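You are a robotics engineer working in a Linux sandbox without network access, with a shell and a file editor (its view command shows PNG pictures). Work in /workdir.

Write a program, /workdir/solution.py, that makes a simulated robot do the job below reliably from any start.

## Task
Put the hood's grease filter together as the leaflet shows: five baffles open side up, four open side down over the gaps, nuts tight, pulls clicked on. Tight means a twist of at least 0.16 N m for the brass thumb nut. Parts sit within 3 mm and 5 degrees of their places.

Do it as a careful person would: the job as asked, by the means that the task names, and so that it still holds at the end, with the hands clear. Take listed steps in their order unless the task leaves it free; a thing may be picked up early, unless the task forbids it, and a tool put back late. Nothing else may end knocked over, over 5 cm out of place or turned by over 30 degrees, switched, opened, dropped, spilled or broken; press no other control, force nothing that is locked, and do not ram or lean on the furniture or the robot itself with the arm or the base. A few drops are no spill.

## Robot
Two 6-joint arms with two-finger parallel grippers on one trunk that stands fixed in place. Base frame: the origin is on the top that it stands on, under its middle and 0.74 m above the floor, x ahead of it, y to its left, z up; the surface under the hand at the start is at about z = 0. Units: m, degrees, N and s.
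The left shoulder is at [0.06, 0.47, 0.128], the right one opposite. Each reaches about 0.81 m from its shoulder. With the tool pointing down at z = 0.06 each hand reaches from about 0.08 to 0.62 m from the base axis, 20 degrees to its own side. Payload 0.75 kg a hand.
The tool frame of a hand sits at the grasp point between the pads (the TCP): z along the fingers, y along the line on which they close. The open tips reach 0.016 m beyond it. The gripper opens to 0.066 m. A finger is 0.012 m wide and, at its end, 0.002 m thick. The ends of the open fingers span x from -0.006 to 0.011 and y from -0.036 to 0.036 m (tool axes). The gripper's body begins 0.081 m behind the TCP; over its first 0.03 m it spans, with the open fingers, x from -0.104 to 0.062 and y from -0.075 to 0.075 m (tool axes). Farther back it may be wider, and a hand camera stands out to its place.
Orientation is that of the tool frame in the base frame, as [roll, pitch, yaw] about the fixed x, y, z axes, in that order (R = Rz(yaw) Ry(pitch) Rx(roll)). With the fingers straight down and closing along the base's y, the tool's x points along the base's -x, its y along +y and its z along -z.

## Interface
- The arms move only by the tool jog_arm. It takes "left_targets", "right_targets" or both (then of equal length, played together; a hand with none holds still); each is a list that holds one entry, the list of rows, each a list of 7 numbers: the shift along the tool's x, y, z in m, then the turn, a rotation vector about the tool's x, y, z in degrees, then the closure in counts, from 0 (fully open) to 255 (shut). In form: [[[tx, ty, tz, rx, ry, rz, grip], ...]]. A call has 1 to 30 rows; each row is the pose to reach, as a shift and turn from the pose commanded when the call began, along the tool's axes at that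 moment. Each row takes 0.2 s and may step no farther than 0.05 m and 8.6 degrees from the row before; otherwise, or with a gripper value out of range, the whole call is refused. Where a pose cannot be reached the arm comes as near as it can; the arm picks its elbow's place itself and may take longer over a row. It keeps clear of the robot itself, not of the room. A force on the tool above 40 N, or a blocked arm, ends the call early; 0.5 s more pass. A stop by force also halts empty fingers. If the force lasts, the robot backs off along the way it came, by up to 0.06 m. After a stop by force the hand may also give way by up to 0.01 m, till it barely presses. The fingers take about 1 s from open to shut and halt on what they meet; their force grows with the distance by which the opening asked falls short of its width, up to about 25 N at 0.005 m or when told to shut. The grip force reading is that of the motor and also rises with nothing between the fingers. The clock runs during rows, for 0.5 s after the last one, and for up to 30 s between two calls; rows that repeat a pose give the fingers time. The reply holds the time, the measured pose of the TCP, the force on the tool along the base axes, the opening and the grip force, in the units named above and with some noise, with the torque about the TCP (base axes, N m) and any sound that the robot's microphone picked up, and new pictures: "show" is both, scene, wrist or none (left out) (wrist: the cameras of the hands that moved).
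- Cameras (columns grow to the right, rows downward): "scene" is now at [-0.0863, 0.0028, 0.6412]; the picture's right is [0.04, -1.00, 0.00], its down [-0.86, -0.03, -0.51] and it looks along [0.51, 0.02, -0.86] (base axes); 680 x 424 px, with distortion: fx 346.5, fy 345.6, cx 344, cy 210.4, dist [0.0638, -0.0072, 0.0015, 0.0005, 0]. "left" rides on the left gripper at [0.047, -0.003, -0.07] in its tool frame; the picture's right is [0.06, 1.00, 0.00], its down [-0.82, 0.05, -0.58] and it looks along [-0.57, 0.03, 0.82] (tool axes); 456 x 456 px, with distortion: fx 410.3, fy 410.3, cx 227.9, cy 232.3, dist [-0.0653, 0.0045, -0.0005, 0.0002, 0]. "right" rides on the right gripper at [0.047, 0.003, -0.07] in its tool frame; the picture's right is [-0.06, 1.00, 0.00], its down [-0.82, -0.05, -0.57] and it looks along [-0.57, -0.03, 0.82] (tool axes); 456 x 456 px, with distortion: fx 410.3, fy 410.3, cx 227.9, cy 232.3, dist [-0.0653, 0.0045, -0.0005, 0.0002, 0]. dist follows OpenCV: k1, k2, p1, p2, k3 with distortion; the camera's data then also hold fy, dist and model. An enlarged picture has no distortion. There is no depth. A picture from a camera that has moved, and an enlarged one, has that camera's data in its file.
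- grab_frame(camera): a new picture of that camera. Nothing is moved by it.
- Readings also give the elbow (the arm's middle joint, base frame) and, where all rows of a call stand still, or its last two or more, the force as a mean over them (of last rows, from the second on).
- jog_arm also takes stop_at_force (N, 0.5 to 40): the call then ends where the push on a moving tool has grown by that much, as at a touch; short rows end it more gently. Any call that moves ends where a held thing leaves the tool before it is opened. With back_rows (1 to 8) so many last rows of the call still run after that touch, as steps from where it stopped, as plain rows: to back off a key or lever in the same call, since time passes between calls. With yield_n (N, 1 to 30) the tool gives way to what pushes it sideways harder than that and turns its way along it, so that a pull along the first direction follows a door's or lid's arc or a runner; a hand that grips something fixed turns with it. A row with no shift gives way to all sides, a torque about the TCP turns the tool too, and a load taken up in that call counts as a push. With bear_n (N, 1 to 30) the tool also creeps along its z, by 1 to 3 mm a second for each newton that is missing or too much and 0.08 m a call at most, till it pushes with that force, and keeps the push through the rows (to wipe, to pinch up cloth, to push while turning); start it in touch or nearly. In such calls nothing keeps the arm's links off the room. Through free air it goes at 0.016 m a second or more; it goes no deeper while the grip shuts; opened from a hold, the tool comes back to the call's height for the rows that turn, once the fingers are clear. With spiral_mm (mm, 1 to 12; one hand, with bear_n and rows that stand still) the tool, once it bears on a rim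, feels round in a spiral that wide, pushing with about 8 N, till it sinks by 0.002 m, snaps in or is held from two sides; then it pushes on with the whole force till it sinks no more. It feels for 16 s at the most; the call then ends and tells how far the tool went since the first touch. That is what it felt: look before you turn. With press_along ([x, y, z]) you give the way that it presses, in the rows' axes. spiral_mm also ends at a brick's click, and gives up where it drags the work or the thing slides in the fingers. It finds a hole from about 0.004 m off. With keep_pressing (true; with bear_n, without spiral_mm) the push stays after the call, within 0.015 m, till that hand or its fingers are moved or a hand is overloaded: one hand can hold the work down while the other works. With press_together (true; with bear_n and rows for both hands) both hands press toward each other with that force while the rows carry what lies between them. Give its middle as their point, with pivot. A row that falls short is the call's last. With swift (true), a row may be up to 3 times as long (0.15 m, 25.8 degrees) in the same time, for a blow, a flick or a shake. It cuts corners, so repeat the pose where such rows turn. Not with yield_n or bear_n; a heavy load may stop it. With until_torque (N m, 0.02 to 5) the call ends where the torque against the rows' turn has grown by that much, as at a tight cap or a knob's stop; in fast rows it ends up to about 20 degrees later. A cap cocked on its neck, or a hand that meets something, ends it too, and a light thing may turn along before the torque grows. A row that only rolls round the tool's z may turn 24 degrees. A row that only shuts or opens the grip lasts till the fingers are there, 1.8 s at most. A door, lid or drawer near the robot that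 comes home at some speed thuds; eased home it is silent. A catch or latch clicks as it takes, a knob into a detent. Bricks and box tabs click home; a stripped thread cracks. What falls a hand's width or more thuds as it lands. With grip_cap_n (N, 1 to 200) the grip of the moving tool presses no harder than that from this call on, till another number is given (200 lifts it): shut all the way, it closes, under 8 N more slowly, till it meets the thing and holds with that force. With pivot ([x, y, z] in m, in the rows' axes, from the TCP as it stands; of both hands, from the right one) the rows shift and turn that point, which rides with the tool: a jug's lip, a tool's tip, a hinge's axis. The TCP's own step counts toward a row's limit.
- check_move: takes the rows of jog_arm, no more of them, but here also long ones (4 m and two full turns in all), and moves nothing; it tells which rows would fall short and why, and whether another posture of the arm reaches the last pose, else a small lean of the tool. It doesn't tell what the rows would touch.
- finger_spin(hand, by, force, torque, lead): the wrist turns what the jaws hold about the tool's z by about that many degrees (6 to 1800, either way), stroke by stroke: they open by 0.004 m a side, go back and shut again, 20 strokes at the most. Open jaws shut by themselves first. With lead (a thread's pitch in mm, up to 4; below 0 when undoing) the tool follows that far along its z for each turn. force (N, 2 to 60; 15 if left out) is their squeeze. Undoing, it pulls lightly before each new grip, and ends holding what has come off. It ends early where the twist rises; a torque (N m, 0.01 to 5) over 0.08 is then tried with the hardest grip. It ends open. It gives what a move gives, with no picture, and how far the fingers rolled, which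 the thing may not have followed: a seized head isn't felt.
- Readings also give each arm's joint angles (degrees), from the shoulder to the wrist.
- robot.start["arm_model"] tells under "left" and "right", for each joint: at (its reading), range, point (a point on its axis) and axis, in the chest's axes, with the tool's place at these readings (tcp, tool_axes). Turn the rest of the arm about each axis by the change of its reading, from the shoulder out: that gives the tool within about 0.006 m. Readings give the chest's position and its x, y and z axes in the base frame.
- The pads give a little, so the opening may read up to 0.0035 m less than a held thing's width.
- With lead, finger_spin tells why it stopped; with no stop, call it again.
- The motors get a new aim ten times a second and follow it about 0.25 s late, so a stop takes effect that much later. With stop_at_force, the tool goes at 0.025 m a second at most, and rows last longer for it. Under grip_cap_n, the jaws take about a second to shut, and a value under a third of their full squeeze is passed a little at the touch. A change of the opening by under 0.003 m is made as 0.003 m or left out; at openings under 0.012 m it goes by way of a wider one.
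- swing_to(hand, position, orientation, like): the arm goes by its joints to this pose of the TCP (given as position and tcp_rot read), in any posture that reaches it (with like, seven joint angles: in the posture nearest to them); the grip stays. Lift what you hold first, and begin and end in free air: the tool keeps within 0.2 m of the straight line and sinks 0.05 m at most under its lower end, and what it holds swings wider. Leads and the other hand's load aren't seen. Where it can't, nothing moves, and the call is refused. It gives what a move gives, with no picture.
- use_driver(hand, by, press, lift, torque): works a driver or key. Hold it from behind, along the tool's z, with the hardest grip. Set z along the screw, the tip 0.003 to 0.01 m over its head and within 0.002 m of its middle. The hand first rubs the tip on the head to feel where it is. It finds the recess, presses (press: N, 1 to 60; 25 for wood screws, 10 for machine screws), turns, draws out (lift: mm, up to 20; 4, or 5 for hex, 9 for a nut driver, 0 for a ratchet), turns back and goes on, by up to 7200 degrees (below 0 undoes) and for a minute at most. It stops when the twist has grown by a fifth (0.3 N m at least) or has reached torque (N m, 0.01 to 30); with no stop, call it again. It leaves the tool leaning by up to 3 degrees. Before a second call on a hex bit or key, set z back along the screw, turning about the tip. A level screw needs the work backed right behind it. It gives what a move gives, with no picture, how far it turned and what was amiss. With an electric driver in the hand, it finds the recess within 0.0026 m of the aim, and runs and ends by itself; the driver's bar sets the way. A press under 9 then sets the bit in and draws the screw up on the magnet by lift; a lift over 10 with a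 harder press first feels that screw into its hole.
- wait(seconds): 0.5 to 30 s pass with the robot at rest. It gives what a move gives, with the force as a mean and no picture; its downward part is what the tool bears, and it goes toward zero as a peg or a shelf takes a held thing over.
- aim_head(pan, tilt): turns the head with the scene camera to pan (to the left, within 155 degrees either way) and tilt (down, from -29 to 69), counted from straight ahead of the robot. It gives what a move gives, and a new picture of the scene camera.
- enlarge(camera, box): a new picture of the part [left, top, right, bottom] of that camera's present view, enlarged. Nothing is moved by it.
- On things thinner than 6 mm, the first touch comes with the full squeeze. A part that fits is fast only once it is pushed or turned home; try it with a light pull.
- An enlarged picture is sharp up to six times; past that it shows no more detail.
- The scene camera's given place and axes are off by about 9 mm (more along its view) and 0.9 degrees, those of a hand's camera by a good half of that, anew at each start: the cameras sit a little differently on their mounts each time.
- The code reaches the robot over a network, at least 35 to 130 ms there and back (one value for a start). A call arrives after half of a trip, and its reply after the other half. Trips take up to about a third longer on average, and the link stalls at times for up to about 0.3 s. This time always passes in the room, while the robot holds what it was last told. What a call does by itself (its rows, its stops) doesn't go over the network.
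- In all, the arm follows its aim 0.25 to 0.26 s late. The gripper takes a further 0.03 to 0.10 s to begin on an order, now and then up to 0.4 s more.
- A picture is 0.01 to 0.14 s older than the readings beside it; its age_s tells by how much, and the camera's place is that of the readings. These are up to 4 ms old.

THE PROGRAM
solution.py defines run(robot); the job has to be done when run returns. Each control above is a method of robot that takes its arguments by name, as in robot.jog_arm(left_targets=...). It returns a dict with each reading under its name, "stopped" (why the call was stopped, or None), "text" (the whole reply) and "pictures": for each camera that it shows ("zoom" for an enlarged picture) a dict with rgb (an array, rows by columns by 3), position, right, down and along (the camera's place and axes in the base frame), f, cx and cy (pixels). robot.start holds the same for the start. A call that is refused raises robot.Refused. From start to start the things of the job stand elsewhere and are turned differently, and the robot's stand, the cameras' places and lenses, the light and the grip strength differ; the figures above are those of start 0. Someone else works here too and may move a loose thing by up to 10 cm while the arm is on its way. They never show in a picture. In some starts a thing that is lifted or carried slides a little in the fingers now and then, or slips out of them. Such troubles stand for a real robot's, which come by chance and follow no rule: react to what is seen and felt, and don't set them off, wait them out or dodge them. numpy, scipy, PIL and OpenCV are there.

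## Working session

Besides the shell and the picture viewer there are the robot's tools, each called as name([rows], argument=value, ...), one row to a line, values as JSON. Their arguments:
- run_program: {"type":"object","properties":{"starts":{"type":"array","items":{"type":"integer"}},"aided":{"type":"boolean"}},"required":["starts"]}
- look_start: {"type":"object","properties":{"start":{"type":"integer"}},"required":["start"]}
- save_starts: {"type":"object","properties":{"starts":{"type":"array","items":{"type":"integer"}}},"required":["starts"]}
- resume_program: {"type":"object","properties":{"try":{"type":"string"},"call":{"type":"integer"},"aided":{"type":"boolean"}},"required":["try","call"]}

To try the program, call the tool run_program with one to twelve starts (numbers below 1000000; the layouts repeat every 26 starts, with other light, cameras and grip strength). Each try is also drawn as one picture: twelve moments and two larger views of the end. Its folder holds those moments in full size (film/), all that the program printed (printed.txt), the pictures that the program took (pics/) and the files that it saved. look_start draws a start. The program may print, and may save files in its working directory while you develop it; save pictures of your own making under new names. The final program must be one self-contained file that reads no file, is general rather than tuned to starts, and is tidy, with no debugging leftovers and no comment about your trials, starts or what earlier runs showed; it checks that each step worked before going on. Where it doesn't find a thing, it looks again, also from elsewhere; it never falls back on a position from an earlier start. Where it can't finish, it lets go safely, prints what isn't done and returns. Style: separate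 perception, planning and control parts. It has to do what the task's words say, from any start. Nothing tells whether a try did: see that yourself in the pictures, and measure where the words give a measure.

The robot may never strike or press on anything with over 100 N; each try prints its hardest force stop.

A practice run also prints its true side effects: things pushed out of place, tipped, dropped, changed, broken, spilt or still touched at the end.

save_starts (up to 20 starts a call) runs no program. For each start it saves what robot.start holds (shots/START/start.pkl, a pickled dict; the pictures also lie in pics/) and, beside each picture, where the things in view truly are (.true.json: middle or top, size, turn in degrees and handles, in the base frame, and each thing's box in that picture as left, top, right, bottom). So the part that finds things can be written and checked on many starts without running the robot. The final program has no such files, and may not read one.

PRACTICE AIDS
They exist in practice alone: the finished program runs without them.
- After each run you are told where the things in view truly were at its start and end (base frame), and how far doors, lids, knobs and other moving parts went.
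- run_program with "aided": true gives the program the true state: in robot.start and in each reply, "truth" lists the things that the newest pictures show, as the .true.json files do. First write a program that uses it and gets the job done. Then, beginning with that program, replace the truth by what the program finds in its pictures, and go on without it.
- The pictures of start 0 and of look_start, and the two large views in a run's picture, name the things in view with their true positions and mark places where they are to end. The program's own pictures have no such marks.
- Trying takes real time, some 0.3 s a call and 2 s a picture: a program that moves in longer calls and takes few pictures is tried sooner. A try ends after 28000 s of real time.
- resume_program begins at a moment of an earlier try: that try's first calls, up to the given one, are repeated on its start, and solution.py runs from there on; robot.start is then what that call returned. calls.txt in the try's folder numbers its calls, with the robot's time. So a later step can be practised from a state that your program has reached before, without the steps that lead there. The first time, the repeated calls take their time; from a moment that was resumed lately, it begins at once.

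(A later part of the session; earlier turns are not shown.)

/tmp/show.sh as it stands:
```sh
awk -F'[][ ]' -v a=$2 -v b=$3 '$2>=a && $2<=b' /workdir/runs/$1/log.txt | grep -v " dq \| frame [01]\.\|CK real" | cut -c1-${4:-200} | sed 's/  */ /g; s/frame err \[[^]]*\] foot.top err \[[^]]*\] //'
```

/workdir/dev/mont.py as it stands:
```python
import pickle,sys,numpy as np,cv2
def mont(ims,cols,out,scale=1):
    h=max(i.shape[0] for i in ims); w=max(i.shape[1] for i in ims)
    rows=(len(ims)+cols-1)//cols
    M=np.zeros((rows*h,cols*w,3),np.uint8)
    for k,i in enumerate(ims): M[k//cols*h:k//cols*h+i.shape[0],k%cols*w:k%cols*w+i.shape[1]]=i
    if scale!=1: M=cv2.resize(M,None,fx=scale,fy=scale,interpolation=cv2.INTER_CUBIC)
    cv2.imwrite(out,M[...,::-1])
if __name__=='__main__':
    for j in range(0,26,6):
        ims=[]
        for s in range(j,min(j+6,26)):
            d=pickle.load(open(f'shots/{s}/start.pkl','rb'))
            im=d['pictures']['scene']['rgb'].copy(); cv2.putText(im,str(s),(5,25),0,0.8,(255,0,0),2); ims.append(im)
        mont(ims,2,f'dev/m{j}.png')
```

```bash
cd /workdir; cat src/e_eyes.py; cat src/f_finder.py
```

```text
# ======================================================================================
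# Perception: the bench and the things on it
# ======================================================================================

class Thing(Body):
    """The frame, a part, a mat or the leaflet. Its parent is the hand that holds it or the frame that it sits in.

    It is `pinned` once its ends have been seen. `sureness` is the merit by which its way up beat the other one.
    """

    def __init__(self, belief, kind):
        super().__init__(belief, None, np.eye(4), spread(0, 0))
        self.kind, self.shape = kind, kind.shape
        self.found, self.pinned, self.sureness, self.setbacks = False, False, 0.0, 0

    def set_loose(self, place, deviations):
        """Starts afresh from a pose in the room; the doubt is along its heading, across it and upward."""
        self.put(None, place, spread(0, 0))
        self.belief.loosen(self.block, deviations, place[:3, :3].T @ rot(Z * heading(place)))

    def misfit(self, target):
        """How far its ends are from those at a target pose: the most sideways, and the highest."""
        misses = carry(self.pose(), self.kind.ends) - carry(target, self.kind.ends)
        return float(np.hypot(misses[:, 0], misses[:, 1]).max()), float(misses[:, 2].max())


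class Relief:
    """The height of whatever stands on the table, as a grid."""

    CELL = 1.5 * MM
    CORNER, SIZE = np.array([-0.24, -0.9]), np.array([760, 1200])

    def __init__(self, solids):
        self.tight = np.zeros(self.SIZE, np.float32)
        for shape, place in solids:
            for planes, corners in shape.solids:
                normals = planes[:, :3] @ place[:3, :3].T
                self._add(normals, planes[:, 3] - normals @ place[:3, 3], carry(place, corners))
        self.roomy = cv2.dilate(self.tight, np.ones((5, 5)))

    def _cells(self, points):
        return ((points[..., :2] - self.CORNER) / self.CELL + 0.5).astype(int).clip(0, self.SIZE - 1)

    def _add(self, normals, offsets, corners):
        low, high = self._cells(corners.min(axis=0) - self.CELL), self._cells(corners.max(axis=0) + self.CELL) + 1
        xs, ys = (self.CORNER[k] + self.CELL * np.arange(low[k], high[k]) for k in (0, 1))
        offsets = offsets - 0.6 * self.CELL * np.hypot(normals[:, 0], normals[:, 1])
        room = -(xs[:, None, None] * normals[:, 0] + ys[:, None] * normals[:, 1] + offsets)
        up = normals[:, 2] > 1e-4
        top = (room[..., up] / normals[up, 2]).min(axis=2)
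        inside = (room[..., ~up] >= top[..., None] * normals[~up, 2]).all(axis=2)
        window = self.tight[low[0]:high[0], low[1]:high[1]]
        np.maximum(window, np.where(inside, np.minimum(top, corners[:, 2].max()), 0), out=window)

    def under(self, points, roomy=False):
        """The heights at these points; `roomy` counts in what stands a few millimetres beside them."""
        cells = self._cells(points)
        return (self.roomy if roomy else self.tight)[cells[..., 0], cells[..., 1]]

    def headroom(self, points, roomy=False):
        """How far the lowest of each set of points stays above it."""
        return (points[..., 2] - self.under(points, roomy)).min(axis=-1)


class Bench:
    """Everything that is known about the robot's arms and what stands around them."""

    def __init__(self, start):
        self.belief = Belief()
        self.hands = {side: Hand(self.belief, side, start) for side in SIDES}
        self.things = [Thing(self.belief, kind) for kind in KINDS for _ in range(kind.count)]
        self.frame, self.leaflet = self.things[:2]
        self.fixtures = [(HEAD_POLE, np.eye(4))]
        self.fixtures += [(ARM_BASE, shift(*hand.linkage.shoulder[:2])) for hand in self.hands.values()]

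    def found(self):
        return [thing for thing in self.things if thing.found]

    def missing(self, kind):
        return [thing for thing in self.things if thing.kind is kind and not thing.found]

    def loose(self, kind):
        return [thing for thing in self.found() if thing.kind is kind and thing.parent is None]

    def held(self, side):
        return next((thing for thing in self.found() if thing.parent is self.hands[side]), None)

    def relief(self, without=()):
        """The relief of all that is not held. The leaflet counts with a margin and with the wall behind it."""
        standing = [thing for thing in self.found() if thing not in without and not isinstance(thing.parent, Hand)]
        return Relief(self.fixtures + [(BACKDROP if thing is self.leaflet else thing.shape, thing.pose())
                                       for thing in standing])


class Eyes:
    """Takes pictures and corrects the belief by them."""

    PINNED = 0.7

    def __init__(self, link, bench):
        self.link, self.bench, self.belief, self.hands = link, bench, bench.belief, bench.hands
        self.wide = View(link.reply["pictures"]["scene"])
        self.head = Body(self.belief, None, self.wide.reported, spread((4.5, 4.5, 8), 0.6))
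        for side, hand in self.hands.items():
            hand.read_view(View(link.reply["pictures"][side]))

    def from_hand(self, side):
        hand = self.hands[side]
        view = View(self.link.call("grab_frame", camera=side)["pictures"][side])
        hand.read_view(view)
        view.camera = hand.camera
        return view

    def aim_head(self, point):
        x, y, z = point - self.head.pose()[:3, 3]
        pan, tilt = math.atan2(point[1], point[0] + 0.12) / DEG, math.atan2(-z, math.hypot(x, y)) / DEG
        self.wide = View(self.link.call("aim_head", pan=pan, tilt=min(tilt, 68.0))["pictures"]["scene"])
        self.head.nominal = self.wide.reported

    def from_head(self, points, border=0.02):
        """An enlarged picture of the head's camera that holds these points."""
        if not self.wide.contains(self.wide.project(carry(inv(self.head.pose()), points)), 15).all():
            self.aim_head(points.mean(axis=0))
        local = carry(inv(self.head.pose()), points)
        pixels = self.wide.project(local)
        half = np.ptp(pixels, axis=0) / 2 + border * self.wide.focal / local[:, 2].mean()
        half = np.clip((half / self.wide.size).max(), 1 / 12, 0.45) * self.wide.size
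        middle = np.clip((pixels.min(axis=0) + pixels.max(axis=0)) / 2, half, self.wide.size - half)
        corners = np.r_[middle - half, middle + half].round().astype(int).tolist()
        view = View(self.link.call("enlarge", camera="scene", box=corners)["pictures"]["zoom"])
        self.head.nominal, view.camera = view.reported, self.head
        return view

    def blockers(self, view, thing, state=None):
        """The (shape, pose, margin) of whatever may hide a thing in a picture."""
        found = [(other.shape, other.pose(state), -0.12 * MM) for other in self.bench.found()
                 if thing not in (other, other.parent) and other.kind is not MATS]
        for hand in self.hands.values():
            solids = hand.solids(hand.joints, state)
            found.append((*solids[0], 1.5 * MM))
            if view.camera is not hand.camera:
                found += [(*solid, 5 * MM) for solid in solids[1:]]
        return found

    def fit(self, view, thing, doubt=np.zeros(6), start=None):
        """Fits a thing to a picture, together with the parts that sit in it.

        For this fit alone, the thing is supposed to be in more doubt, and to have slipped along its length as far
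        as a `start` pose in the camera's axes.
        """
        before = thing.nominal, self.belief.covariance.copy()
        if start is not None:
            thing.slip((inv(thing.pose()) @ view.camera.pose() @ start)[0, 3])
        thing.loosen(doubt)
        shape = thing.shape.joined([(part.shape, part.local()) for part in self.bench.found() if part.parent is thing])
        fit = self.belief.fit(view, view.camera, thing, shape, functools.partial(self.blockers, view, thing), start)
        fit.supposed, fit.doubt = (thing.nominal, self.belief.covariance), doubt
        thing.nominal, self.belief.covariance = before
        return fit

    def pin(self, view, thing, fit):
        """The fit of a long part whose ends don't show where they should, made anew wherever along it they do."""
        if not thing.kind.is_long or thing.parent is self.bench.frame or fit.pinned > 0.8 or fit.support < 0.35:
            return fit
        other = self.fit(view, thing, fit.doubt + spread((1.5, 0, 0), 0), fit.best_slide())
        other.merit -= 5 * thing.pinned
        return other if other.pinned > self.PINNED and other.merit > fit.merit else fit

    def learn(self, thing, fit):
        thing.nominal, self.belief.covariance = fit.supposed
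        self.belief.accept(fit)
        thing.pinned = thing.pinned or fit.pinned > self.PINNED

    def see(self, view, thing, least=0.55, jump=None):
        """Whether the picture shows the thing about where it is believed to be; if so, the belief learns from it.

        With `jump`, the thing may also have moved by about that much since it was last seen, and a long part
        any way along its length.
        """
        fit = self.fit(view, thing)
        if jump is not None:
            fit = self.pin(view, thing, fit)
            if fit.support < 0.85 and fit.extent > (45 if thing.kind is FRAMES else 0):
                other = self.fit(view, thing, jump * [not thing.kind.is_long, 1, 1, 1, 1, 1])
                if other.merit > fit.merit + 0.8 * math.sqrt(other.extent):
                    fit = self.pin(view, thing, other)
        if fit.support >= least:
            self.learn(thing, fit)
        return fit.support >= least

    def see_from_afar(self, view, thing, least):
        """Like `see` for a camera whose own place may still be far from known."""
        fit = self.fit(view, thing)
        if fit.support < 0.78:
            fit.widen()
        if fit.support >= least:
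            self.learn(thing, fit)
        return fit.support >= least

    def see_in_all(self, views, thing, least, jump):
        """Like `see` with several pictures, which have to show together that the thing has moved."""
        start, accounts = (self.belief.mean, self.belief.covariance), []
        for doubt, order in ((0 * jump, views), (jump, views), (jump, views[::-1])):
            self.belief.mean, self.belief.covariance = (array.copy() for array in start)
            thing.loosen(doubt)
            fits = []
            for view in order:
                fits.append(self.fit(view, thing))
                if fits[-1].support >= least:
                    self.learn(thing, fits[-1])
            merit = sum(fit.merit for fit in fits) - 0.8 * doubt.any() * math.sqrt(sum(fit.extent for fit in fits))
            accounts.append((merit, max(fit.support for fit in fits), self.belief.mean, self.belief.covariance))
        _, support, self.belief.mean, self.belief.covariance = max(accounts, key=lambda account: account[0])
        return support >= least

    def see_fingers(self, view, side):
        """Finds where the hand's camera sits by the outline of the empty fingers."""
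        hand = self.hands[side]
        fit = self.belief.fit(view, hand.camera, hand, finger_faces(round(hand.opening / MM)), lambda state: [])
        if fit.support >= 0.7:
            self.belief.accept(fit)
        return fit.support >= 0.7
# ======================================================================================
# Perception: searching for things
# ======================================================================================

class Overhead:
    """A picture redrawn as a map of a level plane, with x along its columns and y along its rows."""

    CELL = 1.5 * MM
    XS, YS = np.arange(-0.08, 0.76, CELL), np.arange(-0.78, 0.78, CELL)

    def __init__(self, view, height):
        camera = view.camera.pose()
        self.eye = camera[:3, 3]
        points = np.dstack([*np.meshgrid(self.XS, self.YS), np.full((len(self.YS), len(self.XS)), height)])
        local = carry(inv(camera), points.reshape(-1, 3))
        pixels = view.project(local)
        seen = (view.contains(pixels) & (local[:, 2] > 0.05)).reshape(points.shape[:2])
        x, y, columns, rows = cv2.boundingRect(seen.astype(np.uint8))
        window = np.s_[y:y + max(rows, 1), x:x + max(columns, 1)]
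        self.points, self.seen = points[window], seen[window].astype(np.uint8)
        grid = pixels.reshape(*seen.shape, 2)[window].astype(np.float32)
        blur = max(0.3, 0.4 * self.CELL * view.focal[0] / (self.eye[2] - height))
        self.log = cv2.remap(cv2.GaussianBlur(view.log, (0, 0), blur), grid, None, cv2.INTER_LINEAR,
                             borderMode=cv2.BORDER_REPLICATE)

    def _inner(self, cells):
        square = np.ones((2 * cells + 1,) * 2, np.uint8)
        return cv2.erode(self.seen, square, borderType=cv2.BORDER_CONSTANT, borderValue=0)

    @staticmethod
    def _peaks(score, least):
        return zip(*np.nonzero((score > least) & (score == cv2.dilate(score, np.ones((13, 13))))))

    def spots(self, colour, least):
        """(score, point, yaw) of the nut-sized spots in which a mix of the colours stands out from all around."""
        value = self.log @ np.float32(colour)
        around = cv2.GaussianBlur(value, (0, 0), 1.5)
        ring = np.sort([np.roll(around, (round(15 * math.cos(a)), round(15 * math.sin(a))), (0, 1))
                        for a in np.arange(8) * math.pi / 4], axis=0)
        score = (cv2.GaussianBlur(value, (0, 0), 3.5) - ring[-2]) * self._inner(15)
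        return [(score[cell], self.points[cell], 0.0) for cell in self._peaks(score, least)]

    def rectangles(self, outlines, least):
        """(score, point, yaw) of the places where edges form rectangles of these sizes about one middle."""
        field = cv2.GaussianBlur(edge_field(self.log), (0, 0), 0.8) * self._inner(3)[..., None]
        half, run, sides = math.ceil(norm(outlines[0]) / 2 / self.CELL), np.linspace(-0.5, 0.5, 400), []
        for length, width in outlines:
            end_share = max(0.3, width / (length + width))
            sides += [(np.c_[run * length, np.full(400, s * width / 2)], end_share - 1) for s in (1, -1)]
            sides += [(np.c_[np.full(400, s * length / 2), run * width], end_share) for s in (1, -1)]
        best, yaws = np.zeros((2, *self.seen.shape), np.float32)
        for yaw in np.arange(-90, 90, 2) * DEG:
            kernel = np.zeros((2 * half + 1,) * 2, np.float32)
            for points, weight in sides:
                columns, rows = (points @ rot(Z * yaw)[:2, :2].T / self.CELL + half).round().astype(int).T
                np.add.at(kernel, (rows, columns), weight / 800 / len(outlines))
            along = field @ np.float32([math.cos(2 * yaw), math.sin(2 * yaw)])
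            score = cv2.filter2D(along, -1, kernel, borderType=cv2.BORDER_CONSTANT)
            yaws[score > best] = yaw
            best = np.maximum(best, score)
        return [(best[cell], self.points[cell], float(yaws[cell])) for cell in self._peaks(best, least)]

    def candidates(self, kind):
        if kind is NUTS:
            return self.spots((0, 1, -1), 0.18)
        if kind is PULLS:
            return self.spots((0, -2, 1), 0.35)
        period = math.pi / 2 if kind is FRAMES else math.pi
        return [(score, point, wrap(yaw, period)) for score, point, yaw in self.rectangles(kind.outlines, 0.35)]


class Finder:
    """Finds missing things: it lists likely places in pictures and tries each way of lying on a closer one."""

    TILES = [box((x - 0.2, x + 0.2), (y - 0.28, y + 0.28), (0,)) for y in (0.5, 0.17, -0.17, -0.5) for x in (0.2, 0.5)]

    def __init__(self, eyes):
        self.eyes, self.bench = eyes, eyes.bench
        self.refuted, self.lost = [], []

    def search(self, kinds, areas, least):
        """Searches these areas of the table with the head's camera."""
        if any(map(self.bench.missing, kinds)):
            maps = [Overhead(self.eyes.from_head(area, 0.0), 20 * MM) for area in areas]
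            for kind in kinds:
                self._verify(kind, maps, least)

    def search_view(self, kinds, view, least):
        """Searches a picture of a hand's camera."""
        for kind in kinds:
            self._verify(kind, [Overhead(view, 20 * MM)], least, view)

    def find_leaflet(self):
        """The leaflet stands behind the frame. If it doesn't show, that place is kept clear of all the same."""
        leaflet, (x, y, _) = self.bench.leaflet, self.bench.frame.pose()[:3, 3]
        leaflet.put(None, shift(x + 0.16, y), spread((12, 15, 0.5), (0.05, 1.5, 2)))
        self.eyes.see(self.eyes.from_head(carry(leaflet.pose(), LEAFLET.corners), 0.03), leaflet, 0.5)
        leaflet.found = True

    def lose(self, thing):
        """Notes that a thing isn't where it was believed to be."""
        self.refuted.append((thing.kind, thing.pose()[:3, 3]))
        self.lost.append(thing)
        thing.found, thing.pinned, thing.sureness = False, False, 0.0
        thing.set_loose(thing.pose(), spread(0, 0))

    def around(self, thing, reach):
        """The loose parts that come within reach of a thing's middle."""
        return [other for other in self.bench.found() if other.kind.mass and not other.parent
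                and other.shape.distance(carry(inv(other.pose()), [thing.pose()[:3, 3]]))[0] < reach]

    def still_there(self, view, thing):
        """False, with the thing noted as lost, if it should show clearly in a picture and doesn't."""
        if self.eyes.see(view, thing, 0.42, spread((2, 2, 1), (1, 1, 1.5))):
            return True
        if self.eyes.fit(view, thing).extent < 25 or self._hidden(view.camera.pose()[:3, 3], thing.pose()[:3, 3]):
            return True
        self.lose(thing)
        return False

    def in_seat(self, thing, seat):
        """Whether a part that has left the fingers near a seat lies in it after all."""
        before, place = thing.pose(), self.bench.frame.pose() @ seat.above(0)
        if norm((before - place)[:2, 3]) > 0.1:
            return False
        thing.set_loose(place, spread(0, 0))
        seen = self.confirm(self.eyes.from_head(carry(place, thing.shape.corners), 0.03), thing, 0.7)
        if seen and seat.admits(*thing.misfit(place)) and thing.pose()[2, 2] * place[2, 2] > 0.98:
            thing.put(self.bench.frame, seat.above(0), spread(0.5, 0.3))
            thing.found = True
            return True
        thing.set_loose(before, spread(2, 2))
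        return False

    def confirm(self, view, thing, least):
        """Whether a closer picture shows a loose part as believed, and not the other way up."""
        place, relief = thing.pose(), self.bench.relief([thing])
        places = [place] + [place @ INVERTED] * (len(thing.kind.rests) > 1)
        fit, _ = self._best(view, thing, places, relief, 4)
        if fit.support >= least:
            self.eyes.learn(thing, fit)
        return fit.support >= least

    def _verify(self, kind, maps, least, close_view=None):
        if not self.bench.missing(kind):
            return
        candidates = [(*candidate, overhead.eye) for overhead in maps for candidate in overhead.candidates(kind)]
        candidates.sort(key=lambda candidate: self._doubt(kind, candidate[1]) - candidate[0])
        tried, relief, budget = [], self.bench.relief(), 6 + 2 * len(self.bench.missing(kind))
        for _, point, yaw, eye in candidates:
            if len(tried) == budget or not self.bench.missing(kind):
                break
            thing = self.bench.missing(kind)[0]
            places = [self._lying(kind, rest, yaw, eye, point, relief) for rest in kind.rests]
            if (any(norm(offset(inv(place) @ places[0]) * [1, 1, 1, 0.1, 0.1, 0.1]) < 10 * MM for place in tried)
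                    or self._hidden(eye, point) or self._known(kind, places[0], eye, point)):
                continue
            tried.append(places[0])
            view = close_view or self.eyes.from_head(carry(places[0], kind.shape.corners), 0.025)
            fit, lead = self._best(view, thing, places, relief, 8 if kind in (FRAMES, MATS) else 5)
            place = view.camera.pose() @ fit.fitted
            if fit.support - min(0.25, 2 * self._overlap(kind, place)) >= least - 0.2 * (kind is MATS):
                self.eyes.learn(thing, fit)
                thing.found, thing.sureness = True, lead * (kind is BAFFLES)
                relief = self.bench.relief()

    def _doubt(self, kind, point):
        return 0.15 * sum(other is kind and norm((point - place)[:2]) < 25 * MM for other, place in self.refuted)

    def _hidden(self, eye, point):
        solids = self.bench.fixtures[1:] + [(LEAFLET, self.bench.leaflet.pose())] * self.bench.leaflet.found
        solids += [solid for hand in self.bench.hands.values() for solid in hand.solids(hand.joints)]
        outside = [(shape, inv(place)) for shape, place in solids if shape.distance(carry(inv(place), [eye]))[0] > 0.01]
        return any(shape.hides(carry(back, [eye])[0], carry(back, [point]))[0] for shape, back in outside)

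    def _known(self, kind, place, eye, point):
        """Whether a candidate is something that was found before."""
        if kind.is_round:
            ray = unit(point - eye)
            return any(norm(np.cross(other.pose()[:3, 3] - eye, ray)) < 13 * MM
                       for other in self.bench.found() if other.kind.is_round)
        return self._overlap(kind, place, 20 * MM) > 0.4

    def _overlap(self, kind, place, reach=0.0):
        """The largest share of a thing at this pose that lies within another, or at most `reach` above it."""
        points, shares = carry(place, kind.shape.skin(8 * MM) * [0.97, 0.9, 0.7]), [0.0]
        for other in self.bench.found():
            local = carry(inv(other.pose()), points)
            if other.kind is FRAMES:
                shares.append((FRAME.distance(local) < reach / 4).mean())
            elif other.kind is not MATS or kind is MATS:
                low, high = other.shape.corners.min(axis=0), other.shape.corners.max(axis=0)
                shares.append(((local > low - reach * Z) & (local < high + reach * Z)).all(axis=1).mean())
        return max(shares)

    @staticmethod
    def _level(kind, place, relief):
        """The height on which a thing at this pose would balance, and whether anything under it is higher."""
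        if not kind.mass:
            return 0.0, False
        reach = 5 * MM if kind.is_round else kind.ends[1, 0]
        line = place[:3, 3] + np.outer(np.linspace(-reach, reach, 41), rot(Z * heading(place))[:, 0])
        heights = relief.under(line).reshape(-1)
        halves = heights[:21].max(), heights[20:].max()
        return float(min(halves)), bool(np.ptp(halves) > 2 * MM or min(halves) > 12 * MM)

    def _lying(self, kind, rest, yaw, eye, point, relief):
        """The pose of a thing that shows at a point of an overhead map and lies in this way on what is under it."""
        corners = carry(rest, kind.shape.corners)[:, 2]
        showing = 9 * MM if kind.is_round else min(np.ptp(corners), 28 * MM)
        for level in np.arange(40, -1, -1) * MM:
            x, y, _ = eye + (point - eye) * (eye[2] - level - showing) / (eye[2] - point[2])
            place = kind.resting(rest, x, y, level, yaw)
            if level <= max(self._level(kind, place, relief)[0] + 0.5 * MM, 15 * MM * (kind is BARS)):
                break
        return place

    def _suppose(self, thing, place, relief, scatter_mm):
        """Sets a thing at a pose, with as much doubt about its height and tilt as what it lies on leaves."""
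        uneven = self._level(thing.kind, place, relief)[1]
        tilted = abs(place[2, 2]) < math.cos(8 * DEG)
        if thing.kind.is_round:
            height, turns = (3, (10, 10, 18)) if tilted else (3, (7, 7, 0.1)) if uneven else (0.5, (1, 1, 0.1))
        elif uneven or tilted:
            height, turns = 4, (3, 2.5, 2)
        else:
            height, turns = 0.4 if thing.kind.mass else 0.05, (0.05, 0.05, 2)
        lengthwise = scatter_mm * (1.8 if thing.kind in (BAFFLES, BARS) else 1)
        thing.set_loose(place, spread((lengthwise, scatter_mm, 5 if thing.kind is BARS else height), turns))

    def _best(self, view, thing, places, relief, scatter_mm):
        """Sets a thing at the best of some poses, of which the first is the likeliest; gives the fit and its lead."""
        fits, thing.pinned = [], False
        for place in places:
            self._suppose(thing, place, relief, scatter_mm)
            fits.append(self.eyes.pin(view, thing, self.eyes.fit(view, thing)))
        head_start = np.clip(0.6 * thing.sureness, 1.8, 12)
        merits = np.array([fit.merit - head_start * min(k, 3) for k, fit in enumerate(fits)])
        best = int(merits.argmax())
        self._suppose(thing, places[best], relief, scatter_mm)
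        return fits[best], merits[best] - np.delete(merits, best).max(initial=0)
```

```bash
cd /workdir; cat runs/035_start129/printed.txt | head -30; grep -n "SETBACK\|REFUSED\|STOPPED" runs/035_start129/log.txt | cut -c1-220 | head -20; cat runs/035_start116/printed.txt | head -30;  grep -n "SETBACK\|REFUSED\|STOPPED" runs/035_start116/log.txt | cut -c1-220 | head -20
```

```text
Trying again: the pull doesn't go into its seat.
Trying again: jog_arm was refused: row 1 steps farther than a row can; nothing moved.
While getting clear, jog_arm was refused: row 1 steps farther than a row can; nothing moved.
Trying again: jog_arm was refused: row 1 steps farther than a row can; nothing moved.
While getting clear, jog_arm was refused: row 1 steps farther than a row can; nothing moved.
Trying again: jog_arm was refused: row 1 steps farther than a row can; nothing moved.
While getting clear, jog_arm was refused: row 1 steps farther than a row can; nothing moved.
Trying again: jog_arm was refused: row 1 steps farther than a row can; nothing moved.
While getting clear, jog_arm was refused: row 1 steps farther than a row can; nothing moved.
Trying again: jog_arm was refused: row 1 steps farther than a row can; nothing moved.
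While getting clear, jog_arm was refused: row 1 steps farther than a row can; nothing moved.
Trying again: jog_arm was refused: row 1 steps farther than a row can; nothing moved.
While getting clear, jog_arm was refused: row 1 steps farther than a row can; nothing moved.
Trying again: jog_arm was refused: row 1 steps farther than a row can; nothing moved.
While getting clear, jog_arm was refused: row 1 steps farther than a row can; nothing moved.
Trying again: jog_arm was refused: row 1 steps farther than a row can; nothing moved.
While getting clear, jog_arm was refused: row 1 steps farther than a row can; nothing moved.
Trying again: jog_arm was refused: row 1 steps farther than a row can; nothing moved.
While getting clear, jog_arm was refused: row 1 steps farther than a row can; nothing moved.
Trying again: jog_arm was refused: row 1 steps farther than a row can; nothing moved.
While getting clear, jog_arm was refused: row 1 steps farther than a row can; nothing moved.
Not done: pull, pull.
931:[475 660s] STOPPED jog_arm stopped in row 28 (right hand): the torque grew by the amount asked; the commanded pose is now the measured one
1078:[565 811s] STOPPED jog_arm stopped in row 26 (right hand): the torque grew by the amount asked; the commanded pose is now the measured one
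1226:[658 955s] STOPPED jog_arm stopped in row 29 (left hand): the torque grew by the amount asked; the commanded pose is now the measured one
1359:[742 1096s] STOPPED jog_arm stopped in row 30 (left hand): the torque grew by the amount asked; the commanded pose is now the measured one
1512:[814 1183s] SETBACK the pull doesn't go into its seat
1593:[853 1223s] REFUSED jog_arm jog_arm was refused: row 1 steps farther than a row can; nothing moved
1594:[853 1223s] SETBACK jog_arm was refused: row 1 steps farther than a row can; nothing moved
1595:[853 1223s] REFUSED jog_arm jog_arm was refused: row 1 steps farther than a row can; nothing moved
1598:[853 1223s] REFUSED jog_arm jog_arm was refused: row 1 steps farther than a row can; nothing moved
1599:[853 1223s] SETBACK jog_arm was refused: row 1 steps farther than a row can; nothing moved
1600:[853 1223s] REFUSED jog_arm jog_arm was refused: row 1 steps farther than a row can; nothing moved
1603:[853 1223s] REFUSED jog_arm jog_arm was refused: row 1 steps farther than a row can; nothing moved
1604:[853 1223s] SETBACK jog_arm was refused: row 1 steps farther than a row can; nothing moved
1605:[853 1223s] REFUSED jog_arm jog_arm was refused: row 1 steps farther than a row can; nothing moved
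1608:[853 1223s] REFUSED jog_arm jog_arm was refused: row 1 steps farther than a row can; nothing moved
1609:[853 1223s] SETBACK jog_arm was refused: row 1 steps farther than a row can; nothing moved
1610:[853 1223s] REFUSED jog_arm jog_arm was refused: row 1 steps farther than a row can; nothing moved
1613:[853 1223s] REFUSED jog_arm jog_arm was refused: row 1 steps farther than a row can; nothing moved
1614:[853 1223s] SETBACK jog_arm was refused: row 1 steps farther than a row can; nothing moved
1615:[853 1223s] REFUSED jog_arm jog_arm was refused: row 1 steps farther than a row can; nothing moved
Trying again: the baffle isn't where it was.
Trying again: the left arm stopped: stopped in row 6 (left hand): the held thing left the tool; the commanded pose is now the measured one.
Trying again: the baffle isn't where it was.
Trying again: the left hand missed the baffle.
Trying again: the baffle isn't where it was.
Trying again: a part beside the baffle isn't where it was.
Trying again: the baffle isn't where it was.
Trying again: the baffle isn't where it was.
Trying again: the baffle isn't where it was.
Trying again: the right hand missed the baffle.
Trying again: no baffle can be taken and brought to its seat.
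Trying again: the right hand missed the baffle.
155:[100 152s] SETBACK the baffle isn't where it was
239:[143 213s] STOPPED jog_arm stopped in row 6 (left hand): the held thing left the tool; the commanded pose is now the measured one
241:[143 213s] SETBACK the left arm stopped: stopped in row 6 (left hand): the held thing left the tool; the commanded pose is now the measured one
478:[267 385s] SETBACK the baffle isn't where it was
557:[312 455s] SETBACK the left hand missed the baffle
572:[324 468s] SETBACK the baffle isn't where it was
742:[417 607s] SETBACK a part beside the baffle isn't where it was
778:[449 643s] SETBACK the baffle isn't where it was
793:[459 660s] SETBACK the baffle isn't where it was
1064:[589 820s] SETBACK the baffle isn't where it was
1163:[647 924s] SETBACK the right hand missed the baffle
1204:[682 944s] SETBACK no baffle can be taken and brought to its seat
1316:[740 1054s] SETBACK the right hand missed the baffle
```

```bash
cd /workdir; sh /tmp/show.sh 035_start129 770 853 190 | head -130
```

```text
[770 1129s] ok H pull 0.74 ext 24 u 0.6 [-0.1 0.1 -0. 0. -0. -0. ] of 0.74/8 0.86/12 (#0)
[770 1129s] TRUTH pull err [-0.4 -0.6 1.6] true rel [ 0. -135. 54.] yaw 122.0 -89.0 tilt 2
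[770 1129s] misfit 2.0 -1.4 [-1.9 -0.6 -1.4 -0.1 0. 0.6]
[771 1131s] slid r 71 [-0.1 -0.5 0.2 -0.2 0. 0.3] [-4. -5. -1.]
[772 1131s] ok w pull 0.89 ext 44 u 0.3 [-0. -0. 0.1 0. 0. 0. ] of 0.89/22 (#0)
[772 1131s] TRUTH pull err [-0.5 -1.5 1.2] true rel [ 2. -134. 56.] yaw 121.0 -89.0 tilt 2
[772 1131s] misfit 0.5 0.2 [ 0.1 -0.5 0.2 -0.1 0. 0.3]
[773 1133s] slid r 67 [ 0.5 -0.5 6.8 0.2 -0.2 -0.2] [-3. -4. 14.]
[774 1133s] ok w pull 0.66 ext 44 u 0.7 [ 0. 0. 0. 0. 0.1 -0. ] of 0.66/12 0.69/9 (#0)
[774 1133s] TRUTH pull err [ 0.1 -0.8 1.5] true rel [ 2. -134. 51.] yaw 121.0 -89.0 tilt 1
[774 1133s] misfit 0.8 6.5 [ 0.7 0.2 6.5 0.2 -0. -0.2]
[776 1139s] slid r 59 [ 0.8 -0.4 -1.3 -0. 0. -0.1] [4. 4. 0.]
[777 1139s] ok w pull 0.80 ext 47 u 2.0 [-4.8 0. 5.2 -0.2 -5.1 -0. ] of 0.57/8 0.80/17 (#1)
[777 1139s] TRUTH pull err [-2.8 -4.2 6. ] true rel [ 1. -134. 44.] yaw 122.0 -90.0 tilt 3
[777 1139s] misfit 3.3 4.1 [-3.1 -3.2 4. 3.5 -3.7 -0.1]
[778 1141s] slid r 73 [ 0.2 -0.7 -2.8 -0.2 0. -0.1] [ 0. 1. -4.]
[779 1141s] ok w pull 0.69 ext 47 u 0.6 [-0. 0. 0.1 -0.1 -0. -0. ] of 0.69/15 0.68/10 (#0)
[779 1141s] TRUTH pull err [-2.8 -3.6 6.5] true rel [ 1. -135. 58.] yaw 122.0 -90.0 tilt 3
[780 1143s] slid r 65 [-0.1 -1. 0.3 0.1 0. 0.1] [-4. -6. 1.]
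[781 1143s] ok w pull 0.77 ext 47 u 0.3 [ 0. 0. -0. -0.1 -0. 0. ] of 0.77/18 0.77/19 (#0)
[782 1143s] NO H pull 0.46 ext 30 u 0.2 [ 0. -0. -0. -0. 0. -0.] of 0.46/2 0.51/-0 (#0)
[782 1143s] TRUTH pull err [-2.7 -3.5 6.3] true rel [ 3. -133. 51.] yaw 122.0 -90.0 tilt 8
[782 1143s] misfit 0.5 0.3 [ 0. -0.5 0.3 0. -0. 0.1]
[783 1145s] slid r 60 [ 1. 0. 6.4 0.4 -0.5 -0.4] [-2. -1. 15.]
[784 1145s] ok w pull 0.66 ext 49 u 1.1 [-1.1 0.1 1.1 -0.2 4.8 0. ] of 0.48/5 0.66/13 (#1)
[784 1145s] TRUTH pull err [-2.8 -3.5 7.4] true rel [ 3. -133. 46.] yaw 122.0 -90.0 tilt 15
[784 1145s] misfit 1.5 7.4 [-0. -0.5 7.4 -3.2 2.9 -0.4]
[786 1154s] slid r 60 [ 0.8 -0.3 6.4 0.3 -0.3 -0.2] [-0. 0. 7.]
[787 1154s] ok w pull 0.54 ext 49 u 1.2 [-0.1 -0. 0.2 0. 0.4 0. ] of 0.54/7 0.47/3 (#0)
[787 1154s] TRUTH pull err [-3.1 -3.8 7.1] true rel [ 4. -133. 45.] yaw 122.0 -89.0 tilt 13
[787 1154s] misfit 1.0 6.1 [ 0.6 -0.8 6.1 -0.1 0. -0.2]
[788 1155s] slid r 67 [ 0.7 -0.3 -2.1 -0.3 0.1 -0.2] [ 0. 0. -3.]
[789 1155s] ok w pull 0.67 ext 49 u 0.7 [-0.1 -0. 0. -0. 0.2 -0. ] of 0.67/14 0.37/-4 (#0)
[789 1155s] TRUTH pull err [-3.6 -3.9 7. ] true rel [ 4. -133. 53.] yaw 122.0 -89.0 tilt 13
[790 1156s] slid r 65 [ 0.7 -0.5 0.6 -0.2 0. -0. ] [-2. -3. 6.]
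[791 1156s] ok w pull 0.68 ext 49 u 0.5 [-0. -0. 0. -0. 0.1 0. ] of 0.68/15 0.67/14 (#0)
[792 1156s] NO H pull 0.38 ext 31 u 0.2 [-0. -0. 0. 0. -0. 0.] of 0.38/0 0.71/-2 (#0)
[792 1156s] TRUTH pull err [-3.2 -3.5 6.6] true rel [ 6. -131. 51.] yaw 123.0 -89.0 tilt 12
[792 1156s] misfit 0.6 0.6 [ 0.3 -0.5 0.6 -0.2 0.1 -0.1]
[793 1159s] slid r 62 [ 4.1 2.5 8.4 1.1 -1. -0.2] [ 1. -0. 13.]
[794 1159s] NO w pull 0.42 ext 49 u 0.2 [ 0. -0. -0. -0. -0. -0.] of 0.42/2 0.54/-1 (#0)
[794 1159s] TRUTH pull err [-2.7 -3. 5.1] true rel [ 9. -128. 49.] yaw 124.0 -89.0 tilt 30
[794 1159s] misfit 5.2 8.1 [ 3.8 3. 8.1 1.1 -0.9 -0.2]
[796 1165s] slid r 59 [ 2.8 1.4 5.3 0.9 -0.6 -0.4] [6. 7. 6.]
[797 1165s] NO w pull 0.37 ext 47 u 0.3 [-0. -0. 0. -0. 0. 0.] of 0.37/-0 0.40/-8 (#0)
[797 1165s] TRUTH pull err [-1.6 -3.6 5.2] true rel [ 7. -128. 46.] yaw 125.0 -89.0 tilt 38
[797 1165s] misfit 4.1 5.2 [ 3.1 2.3 5.2 1. -0.6 -0.4]
[798 1167s] slid r 67 [ 0.3 -0.9 -2.9 -0.1 0.1 -0.4] [ 1. 1. -3.]
[799 1167s] NO w pull 0.35 ext 49 u 0.2 [-0. -0. 0. -0. 0. -0.] of 0.35/-2 0.39/-11 (#0)
[799 1167s] TRUTH pull err [-2.2 -3. 5.2] true rel [ 5. -131. 54.] yaw 125.0 -90.0 tilt 38
[800 1168s] slid r 65 [ 1.5 0.8 0.7 0.4 -0.4 -0.4] [2. 2. 1.]
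[801 1168s] NO w pull 0.35 ext 49 u 0.2 [-0. -0. 0. -0. 0. -0.] of 0.35/-1 0.42/-9 (#0)
[802 1168s] NO H pull 0.40 ext 30 u 0.3 [-0. 0. -0. 0. 0. 0.] of 0.40/1 0.00/-10 (#0)
[802 1168s] NO H pull 0.40 ext 30 u 0.3 [-0. 0. -0. 0. 0. 0.] of 0.40/1 0.00/-14 (#0)
[802 1168s] TRUTH pull err [-1.9 -3.3 5.5] true rel [ 5. -130. 52.] yaw 125.0 -90.0 tilt 38
[802 1168s] misfit 2.7 0.5 [ 2. 1.7 0.5 0.4 -0.3 -0.3]
[803 1170s] slid r 66 [ 1.3 0.6 1.5 0.6 -0.4 0.1] [8. 9. 1.]
[804 1170s] NO w pull 0.37 ext 49 u 0.2 [-0. -0. 0. 0. -0. -0.] of 0.37/-1 0.38/-9 (#0)
[804 1170s] TRUTH pull err [-1.6 -3.4 5.3] true rel [ 4. -131. 53.] yaw 125.0 -90.0 tilt 37
[804 1170s] misfit 1.5 1.3 [ 1.2 0.6 1.3 0.6 -0.4 0. ]
[805 1171s] slid r 66 [ 1.3 0.4 1.6 0.2 -0.2 -0. ] [-2. -4. 3.]
[806 1171s] NO w pull 0.35 ext 49 u 0.1 [-0. -0. 0. -0. 0. -0.] of 0.35/-1 0.33/-12 (#0)
[806 1171s] TRUTH pull err [-1.5 -2.4 5.4] true rel [ 4. -132. 53.] yaw 125.0 -90.0 tilt 38
[806 1171s] misfit 1.5 1.4 [ 1.3 0.6 1.4 0.2 -0.2 0. ]
[807 1173s] slid r 66 [ 1.3 0.5 1.6 0. -0.3 -0.1] [2. 1. 3.]
[808 1173s] NO w pull 0.43 ext 49 u 0.2 [-0. -0. 0. -0. -0. 0.] of 0.43/2 0.40/-9 (#0)
[808 1173s] TRUTH pull err [-1.7 -3.4 5.5] true rel [ 4. -131. 53.] yaw 125.0 -90.0 tilt 38
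[808 1173s] misfit 1.4 1.5 [ 1.2 0.6 1.5 0.1 -0.3 -0.1]
[809 1175s] slid r 64 [ 2.5 2.2 10.8 0.9 -0.6 0.1] [ 1. -0. 17.]
[810 1175s] NO w pull 0.37 ext 49 u 0.2 [-0. -0. 0. -0. -0. 0.] of 0.37/-0 0.44/-9 (#0)
[810 1175s] TRUTH pull err [-1.4 -2.6 4.4] true rel [ 5. -130. 52.] yaw 125.0 -90.0 tilt 38
[810 1175s] misfit 3.7 10.4 [ 2.4 2.4 10.4 0.9 -0.7 0. ]
[812 1182s] slid r 59 [ 1. 1. 5.2 0.8 -0.6 -0.2] [5. 6. 7.]
[813 1182s] NO w pull 0.35 ext 49 u 0.4 [-0. -0. 0.1 -0. 0. -0. ] of 0.35/-1 0.39/-3 (#0)
[813 1182s] TRUTH pull err [-3.1 -4. 5.2] true rel [ 6. -128. 46.] yaw 125.0 -90.0 tilt 37
[813 1182s] misfit 4.5 5.2 [ 3. 3. 5.2 0.8 -0.6 0.4]
[814 1183s] slid r 66 [-2.4 -2.7 -3.7 -0.8 0.7 -0.1] [-0. 0. -3.]
[814 1183s] SETBACK the pull doesn't go into its seat
[815 1184s] slid r 99 [-3. -1.8 -6.2 -0.9 0.8 0.1] [ 1. 1. -3.]
[815 1184s] MOVE seat right (351 -92 43.0 yaw 44.9 tilt 0.1) held [ 9.4 -0.1 7.4 0.7 -1.5 -0. ] 0.6s
[817 1186s] NO w pull 0.40 ext 49 u 0.2 [-0. 0. 0. 0. 0. -0.] of 0.40/1 0.45/-3 (#0)
[817 1186s] TRUTH pull err [-2. -2.8 4.9] true rel [ 0. -132. 83.] yaw 124.0 -90.0 tilt 36
[818 1188s] slid r 66 [-2.4 -0.4 1.8 -0.1 0.3 -0.1] [ 0. 1. 15.]
[819 1188s] NO w pull 0.45 ext 51 u 1.7 [-4.8 -0.1 -5. 0. -2.9 -0.1] of 0.35/-2 0.45/2 (#1)
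[820 1188s] NO H pull 0.39 ext 29 u 0.4 [ 0.1 -0. -0.1 0. -0. -0. ] of 0.39/0 0.00/-10 (#0)
[820 1188s] NO H pull 0.39 ext 29 u 0.4 [ 0.1 -0. -0.1 0. -0. -0. ] of 0.39/0 0.00/-2 (#0)
[820 1188s] TRUTH pull err [-2.4 -3. 4.4] true rel [ 0. -132. 54.] yaw 125.0 -90.0 tilt 40
[820 1188s] misfit 1.9 1.4 [-1.8 -0. 1.4 -0.1 0.4 -0. ]
[821 1190s] slid r 66 [-1.7 -0.1 1.6 -0.2 0.2 -0. ] [-1. 0. 12.]
[822 1190s] NO w pull 0.44 ext 50 u 1.7 [-4.7 0.1 -4.3 -0.1 -4.3 -0. ] of 0.38/-0 0.44/1 (#1)
[822 1190s] TRUTH pull err [-2.2 -2.9 4.3] true rel [ 0. -132. 54.] yaw 125.0 -90.0 tilt 40
[822 1190s] misfit 1.7 1.3 [-1.6 0.1 1.3 -0.1 0.3 0. ]
[823 1191s] slid r 65 [-1.1 0.1 0.9 0. -0. 0.1] [-0. 1. 13.]
[824 1191s] NO w pull 0.39 ext 52 u 1.7 [-4.7 -0. -4.5 -0. -4.3 -0. ] of 0.28/-5 0.39/-1 (#1)
[824 1191s] TRUTH pull err [-2. -2.5 3.8] true rel [ 0. -132. 54.] yaw 125.0 -90.0 tilt 42
[824 1191s] misfit 1.5 0.8 [-1.4 0.5 0.8 0.1 0. 0. ]
[825 1193s] slid r 65 [-1.1 0.3 0.6 -0. -0.1 0.2] [-6. -6. 9.]
[826 1193s] NO w pull 0.40 ext 55 u 1.6 [-5.4 -0. -4.3 0. -1.8 -0.1] of 0.33/-3 0.40/-1 (#1)
[826 1193s] TRUTH pull err [-1.6 -2.1 3.8] true rel [ 0. -132. 54.] yaw 125.0 -90.0 tilt 42
[826 1193s] misfit 1.3 0.7 [-1. 0.8 0.7 0. -0. 0.1]
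[827 1195s] slid r 60 [ 3.1 4.6 7.1 1.3 -1. 0.1] [ 3. 4. 16.]
[828 1195s] NO w pull 0.28 ext 50 u 0.1 [ 0. 0. -0. 0. -0. -0.] of 0.28/-5 0.29/-9 (#0)
[828 1195s] TRUTH pull err [-1.1 -1.9 1.9] true rel [ 4. -128. 51.] yaw 129.0 -90.0 tilt 63
[828 1195s] misfit 6.7 6.9 [ 3.6 5.1 6.9 1.3 -1. 0.2]
[830 1201s] slid r 53 [ 0.7 -1.9 -0.8 -0.4 0.1 0.1] [1. 2. 5.]
[831 1201s] NO w pull 0.41 ext 50 u 0.3 [-0. 0. 0. -0. 0. -0.] of 0.41/1 0.44/-0 (#0)
[831 1201s] TRUTH pull err [-1.1 -1.5 -0.9] true rel [ 1. -135. 46.] yaw 132.0 -90.0 tilt 80
[831 1201s] misfit 1.7 -1.0 [ 0.5 -1.5 -1. -0.3 0.1 0.1]
[832 1203s] slid r 52 [ 1.1 -1.3 2.7 -0.2 -0.1 0.1] [-2. -3. 14.]
[833 1203s] NO w pull 0.41 ext 50 u 0.4 [ 0. 0. 0. 0. -0. 0.] of 0.41/1 0.44/-3 (#0)
[833 1203s] TRUTH pull err [-0.6 -2.1 -1.9] true rel [ 1. -134. 46.] yaw 133.0 -90.0 tilt 84
[833 1203s] misfit 1.6 2.6 [ 1.1 -1.1 2.6 -0.1 -0. 0.1]
[833 1203s] misfit 1.6 2.6 [ 1.1 -1.1 2.6 -0.1 -0. 0.1]
[834 1204s] open r 32 -> 32.3 [-0. 1. 10.] [-0. -1.5 -3.8 -0.5 0.2 0.1]
[835 1206s] slid r 98 [-0.6 -2. -7.4 -0.9 0.5 0.1] [ 0. 1. -2.]
[837 1206s] ok H pull 0.57 ext 57 u 1.1 [-0.6 -0.1 -0.1 -0. -0. -0. ] of 0.31/-8 0.57/10 (#1)
[837 1206s] ok w pull 0.44 ext 46 u 3.3 [-6.4 6.6 -3.1 -2.4 -9.6 1.3] of 0.44/-5 (#0)
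[837 1206s] ok H pull 0.44 ext 48 u 1.4 [-0.2 -0.3 1.3 -0.6 0.5 -1. ] of 0.44/1 (#0)
[837 1206s] ok H pull 0.58 ext 45 u 1.7 [-2. 0.7 -3.2 -7.1 -8.6 0.3] of 0.58/7 (#0)
[837 1206s] NO w pull 0.27 ext 48 u 1.0 [-0.2 1.1 2.6 0.4 -2.7 -0.8] of 0.27/-6 (#0)
[837 1206s] misfit 0.6 -0.1 [-0.4 -0.5 -0.1 0. -0.1 0. ]
[837 1206s] TRUTH pull err [-15.1 -20.5 10.9] true rel [ 14. -115. 32.] yaw -170.0 -90.0 tilt 164
[837 1206s] UPRIGHT right [-168. 168.]
[840 1209s] slid r 82 [ 1.2 -1.9 -6.4 -0.8 0.2 0.2] [-0. 0. 2.]
[842 1211s] slid r 73 [ 0.9 -2.4 -7.3 -0.8 0.2 0.3] [0. 0. 1.]
[843 1212s] slid r 76 [-0.1 -1.8 -3.9 -0.6 0.2 -0.2] [-0. 1. -3.]
[844 1213s] slid r 79 [ 0.1 0.3 -0.7 0.2 0. 0.2] [ 2. 3. -2.]
[845 1214s] slid r 73 [ 0.3 0.7 -0.1 0.3 -0.1 0.2] [1. 1. 2.]
[846 1215s] slid r 70 [-1.1 -1.1 -3.2 -0.2 0.3 -0.2] [1. 1. 2.]
[847 1216s] slid r 64 [-2.9 -3.7 -9.3 -1. 0.9 -0.3] [-2. -3. 1.]
```

```bash
cd /workdir; sh /tmp/show.sh 035_start129 752 771 190 | head -50; ls runs/035_start129/fits | tail -50 | tr '\n' ' '; cat dev/pm.py; cat dev/crop.py
```

```text
[752 1106s] tightened 0.32 friction 0.04
[753 1107s] open l 36 -> 36.0 [-1. 0. 1.] [-0. -0.1 -1.5 -0.1 0.2 -0.1]
[754 1109s] slid l 103 [ 0. 1.2 -1.5 0.3 0.2 0. ] [-0. -1. -4.]
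[756 1109s] ok w nut 0.83 ext 94 u 0.8 [-0.4 0.2 0.1 -0. 0. -0. ] of 0.83/41 (#0)
[756 1109s] ok H nut 0.76 ext 83 u 1.4 [ 0.2 -0.1 0.3 0. -0. -0. ] of 0.76/30 (#0)
[756 1109s] ok w nut 0.87 ext 94 u 0.3 [-0.4 0.2 0.2 -0.2 -0.2 -2.1] of 0.87/46 (#0)
[756 1109s] ok H nut 0.75 ext 81 u 1.3 [ 0.1 -0.2 0.6 -0.1 0. 0. ] of 0.75/29 (#0)
[756 1109s] ok H nut 0.76 ext 80 u 0.3 [ 0.4 0.2 -0.3 1.1 -0.6 -1.5] of 0.76/31 (#0)
[756 1109s] ok w nut 0.88 ext 95 u 1.3 [-0.9 -0.3 1.2 -1.4 0. -1.2] of 0.88/47 (#0)
[756 1109s] misfit 0.3 0.3 [-0.2 0.1 0.3 -0. -0. -0. ]
[756 1109s] TRUTH nut err [ -3.1 200. 1.1] true rel [-119. -101. 40.] yaw 16.0 -89.0 tilt 0
[756 1109s] PICK pull play 14 [ 0. -135.] right (398 -352 23.1 yaw 15.0 tilt 1.7) grip [ 4. 0. 16. -0. -0. 0.] 0.9s
[759 1118s] try pull (398 -352 23.1 yaw 15.0 tilt 1.7)
[759 1118s] ok w pull 0.82 ext 48 u 0.6 [-1.1 1.4 -0.4 0. -0. 0. ] of 0.82/21 0.41/2 (#0)
[760 1120s] slid r 70 [-2.6 -2.6 0.7 -0.2 -0.5 -0.2] [1. 0. 2.]
[761 1120s] ok w pull 0.87 ext 61 u 1.1 [ 0.2 -0.1 0.3 -0.5 0.6 -0. ] of 0.87/29 (#0)
[762 1122s] slid r 39 [-0.7 -1.5 -0.1 0.1 -0.1 -0.1] [0. 1. 2.]
[763 1122s] open r 0 -> 22.2 [1. 0. 6.] [-0.7 -1.5 -0.8 0. -0.3 0.1]
[764 1124s] slid r 103 [-0.9 -0.4 -2.1 -0.1 0.3 -0. ] [ 2. 1. -3.]
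[765 1124s] ok w pull 0.84 ext 43 u 2.0 [-0.2 -0.1 1.8 -0.1 0.8 0. ] of 0.84/17 0.82/19 (#0)
[765 1124s] TRUTH pull err [-0.9 -1.4 1. ] true rel [ 45. -395. 88.] yaw 90.0 -89.0 tilt 1
[765 1124s] MOVE seat right (354 -90 43.0 yaw 45.5 tilt 0.1) held [ 2.9 0.1 14.2 0.1 -0.9 -0. ] 0.6s
[767 1128s] ok w pull 0.91 ext 45 u 0.6 [-0.1 -0. 0.2 -0. 0. -0. ] of 0.91/23 (#0)
[767 1128s] TRUTH pull err [ 0.4 -0.9 1.5] true rel [ -2. -137. 88.] yaw 121.0 -89.0 tilt 2
[768 1129s] slid r 69 [-1.6 -1.3 -1.5 -0.2 -0. 0.5] [1. 2. 2.]
[769 1129s] ok w pull 0.85 ext 44 u 0.6 [-0.1 -0. 0.1 0. 0.1 -0. ] of 0.85/21 (#0)
[770 1129s] ok H pull 0.74 ext 24 u 0.6 [-0.1 0.1 -0. 0. -0. -0. ] of 0.74/8 0.86/12 (#0)
[770 1129s] TRUTH pull err [-0.4 -0.6 1.6] true rel [ 0. -135. 54.] yaw 122.0 -89.0 tilt 2
[770 1129s] misfit 2.0 -1.4 [-1.9 -0.6 -1.4 -0.1 0. 0.6]
[771 1131s] slid r 71 [-0.1 -0.5 0.2 -0.2 0. 0.3] [-4. -5. -1.]
0691.jpg 0695.jpg 0695H.jpg 0699.jpg 0701.jpg 0720.jpg 0739.jpg 0747.jpg 0756.jpg 0756H.jpg 0759.jpg 0761.jpg 0765.jpg 0767.jpg 0769.jpg 0770H.jpg 0772.jpg 0774.jpg 0777.jpg 0779.jpg 0781.jpg 0782H.jpg 0784.jpg 0787.jpg 0789.jpg 0791.jpg 0792H.jpg 0794.jpg 0797.jpg 0799.jpg 0801.jpg 0802H.jpg 0804.jpg 0806.jpg 0808.jpg 0810.jpg 0813.jpg 0817.jpg 0819.jpg 0820H.jpg 0822.jpg 0824.jpg 0826.jpg 0828.jpg 0831.jpg 0833.jpg 0837.jpg 0837H.jpg 0839.jpg 0841.jpg import sys,glob,re,cv2
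from mont import mont
def pics(run):
    """map call number -> picture file"""
    calls=[l.split() for l in open('/workdir/runs/%s/calls.txt'%run)]
    files=sorted(glob.glob('/workdir/runs/%s/pics/*.png'%run),key=lambda f:int(f.split('/')[-1].split('_')[0]))
    files=[f for f in files if not f.split('/')[-1].startswith('000_')]
    ns=[int(c[0]) for c in calls if c[3] in('enlarge','grab_frame','aim_head')]
    return dict(zip(ns[::-1],files[::-1]))
if __name__=='__main__':
    # pm.py run cols scale calls...
    m=pics(sys.argv[1]); ims=[]
    for n in sys.argv[4:]:
        im=cv2.imread(m[int(n)])[...,::-1].copy(); cv2.putText(im,n,(3,14),0,0.5,(255,0,0),1); ims.append(im)
    mont(ims,int(sys.argv[2]),'a.png',float(sys.argv[3]))
import sys,cv2,numpy as np
from pm import pics
from mont import mont
# crop.py run scale x0 y0 x1 y1 calls...   raw and overlay side by side
run,k=sys.argv[1],float(sys.argv[2]); x0,y0,x1,y1=map(int,sys.argv[3:7]); m=pics(run); ims=[]
import os
for n in sys.argv[7:]:
    for f in (m[int(n)],next((p for p in ('/workdir/runs/%s/fits/%04d%s.jpg'%(run,int(n),h) for h in ('','H')) if os.path.exists(p)),m[int(n)])):
        im=cv2.resize(cv2.imread(f)[y0:y1,x0:x1,::-1],None,fx=k,fy=k,interpolation=cv2.INTER_CUBIC).copy(); cv2.putText(im,n,(3,14),0,0.5,(255,0,0),1); ims.append(im)
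mont(ims,2 if (x1-x0)*k>400 else 4,'/workdir/a.png',1.0)
```

```bash
cd /workdir/dev; python3 crop.py 035_start129 2 130 150 330 350 767 769 772 774 777 779 781 784; ls -la /workdir/a.png
```

```text
-rw-r--r-- 1 agent agent 2512396 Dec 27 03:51 /workdir/a.png
```

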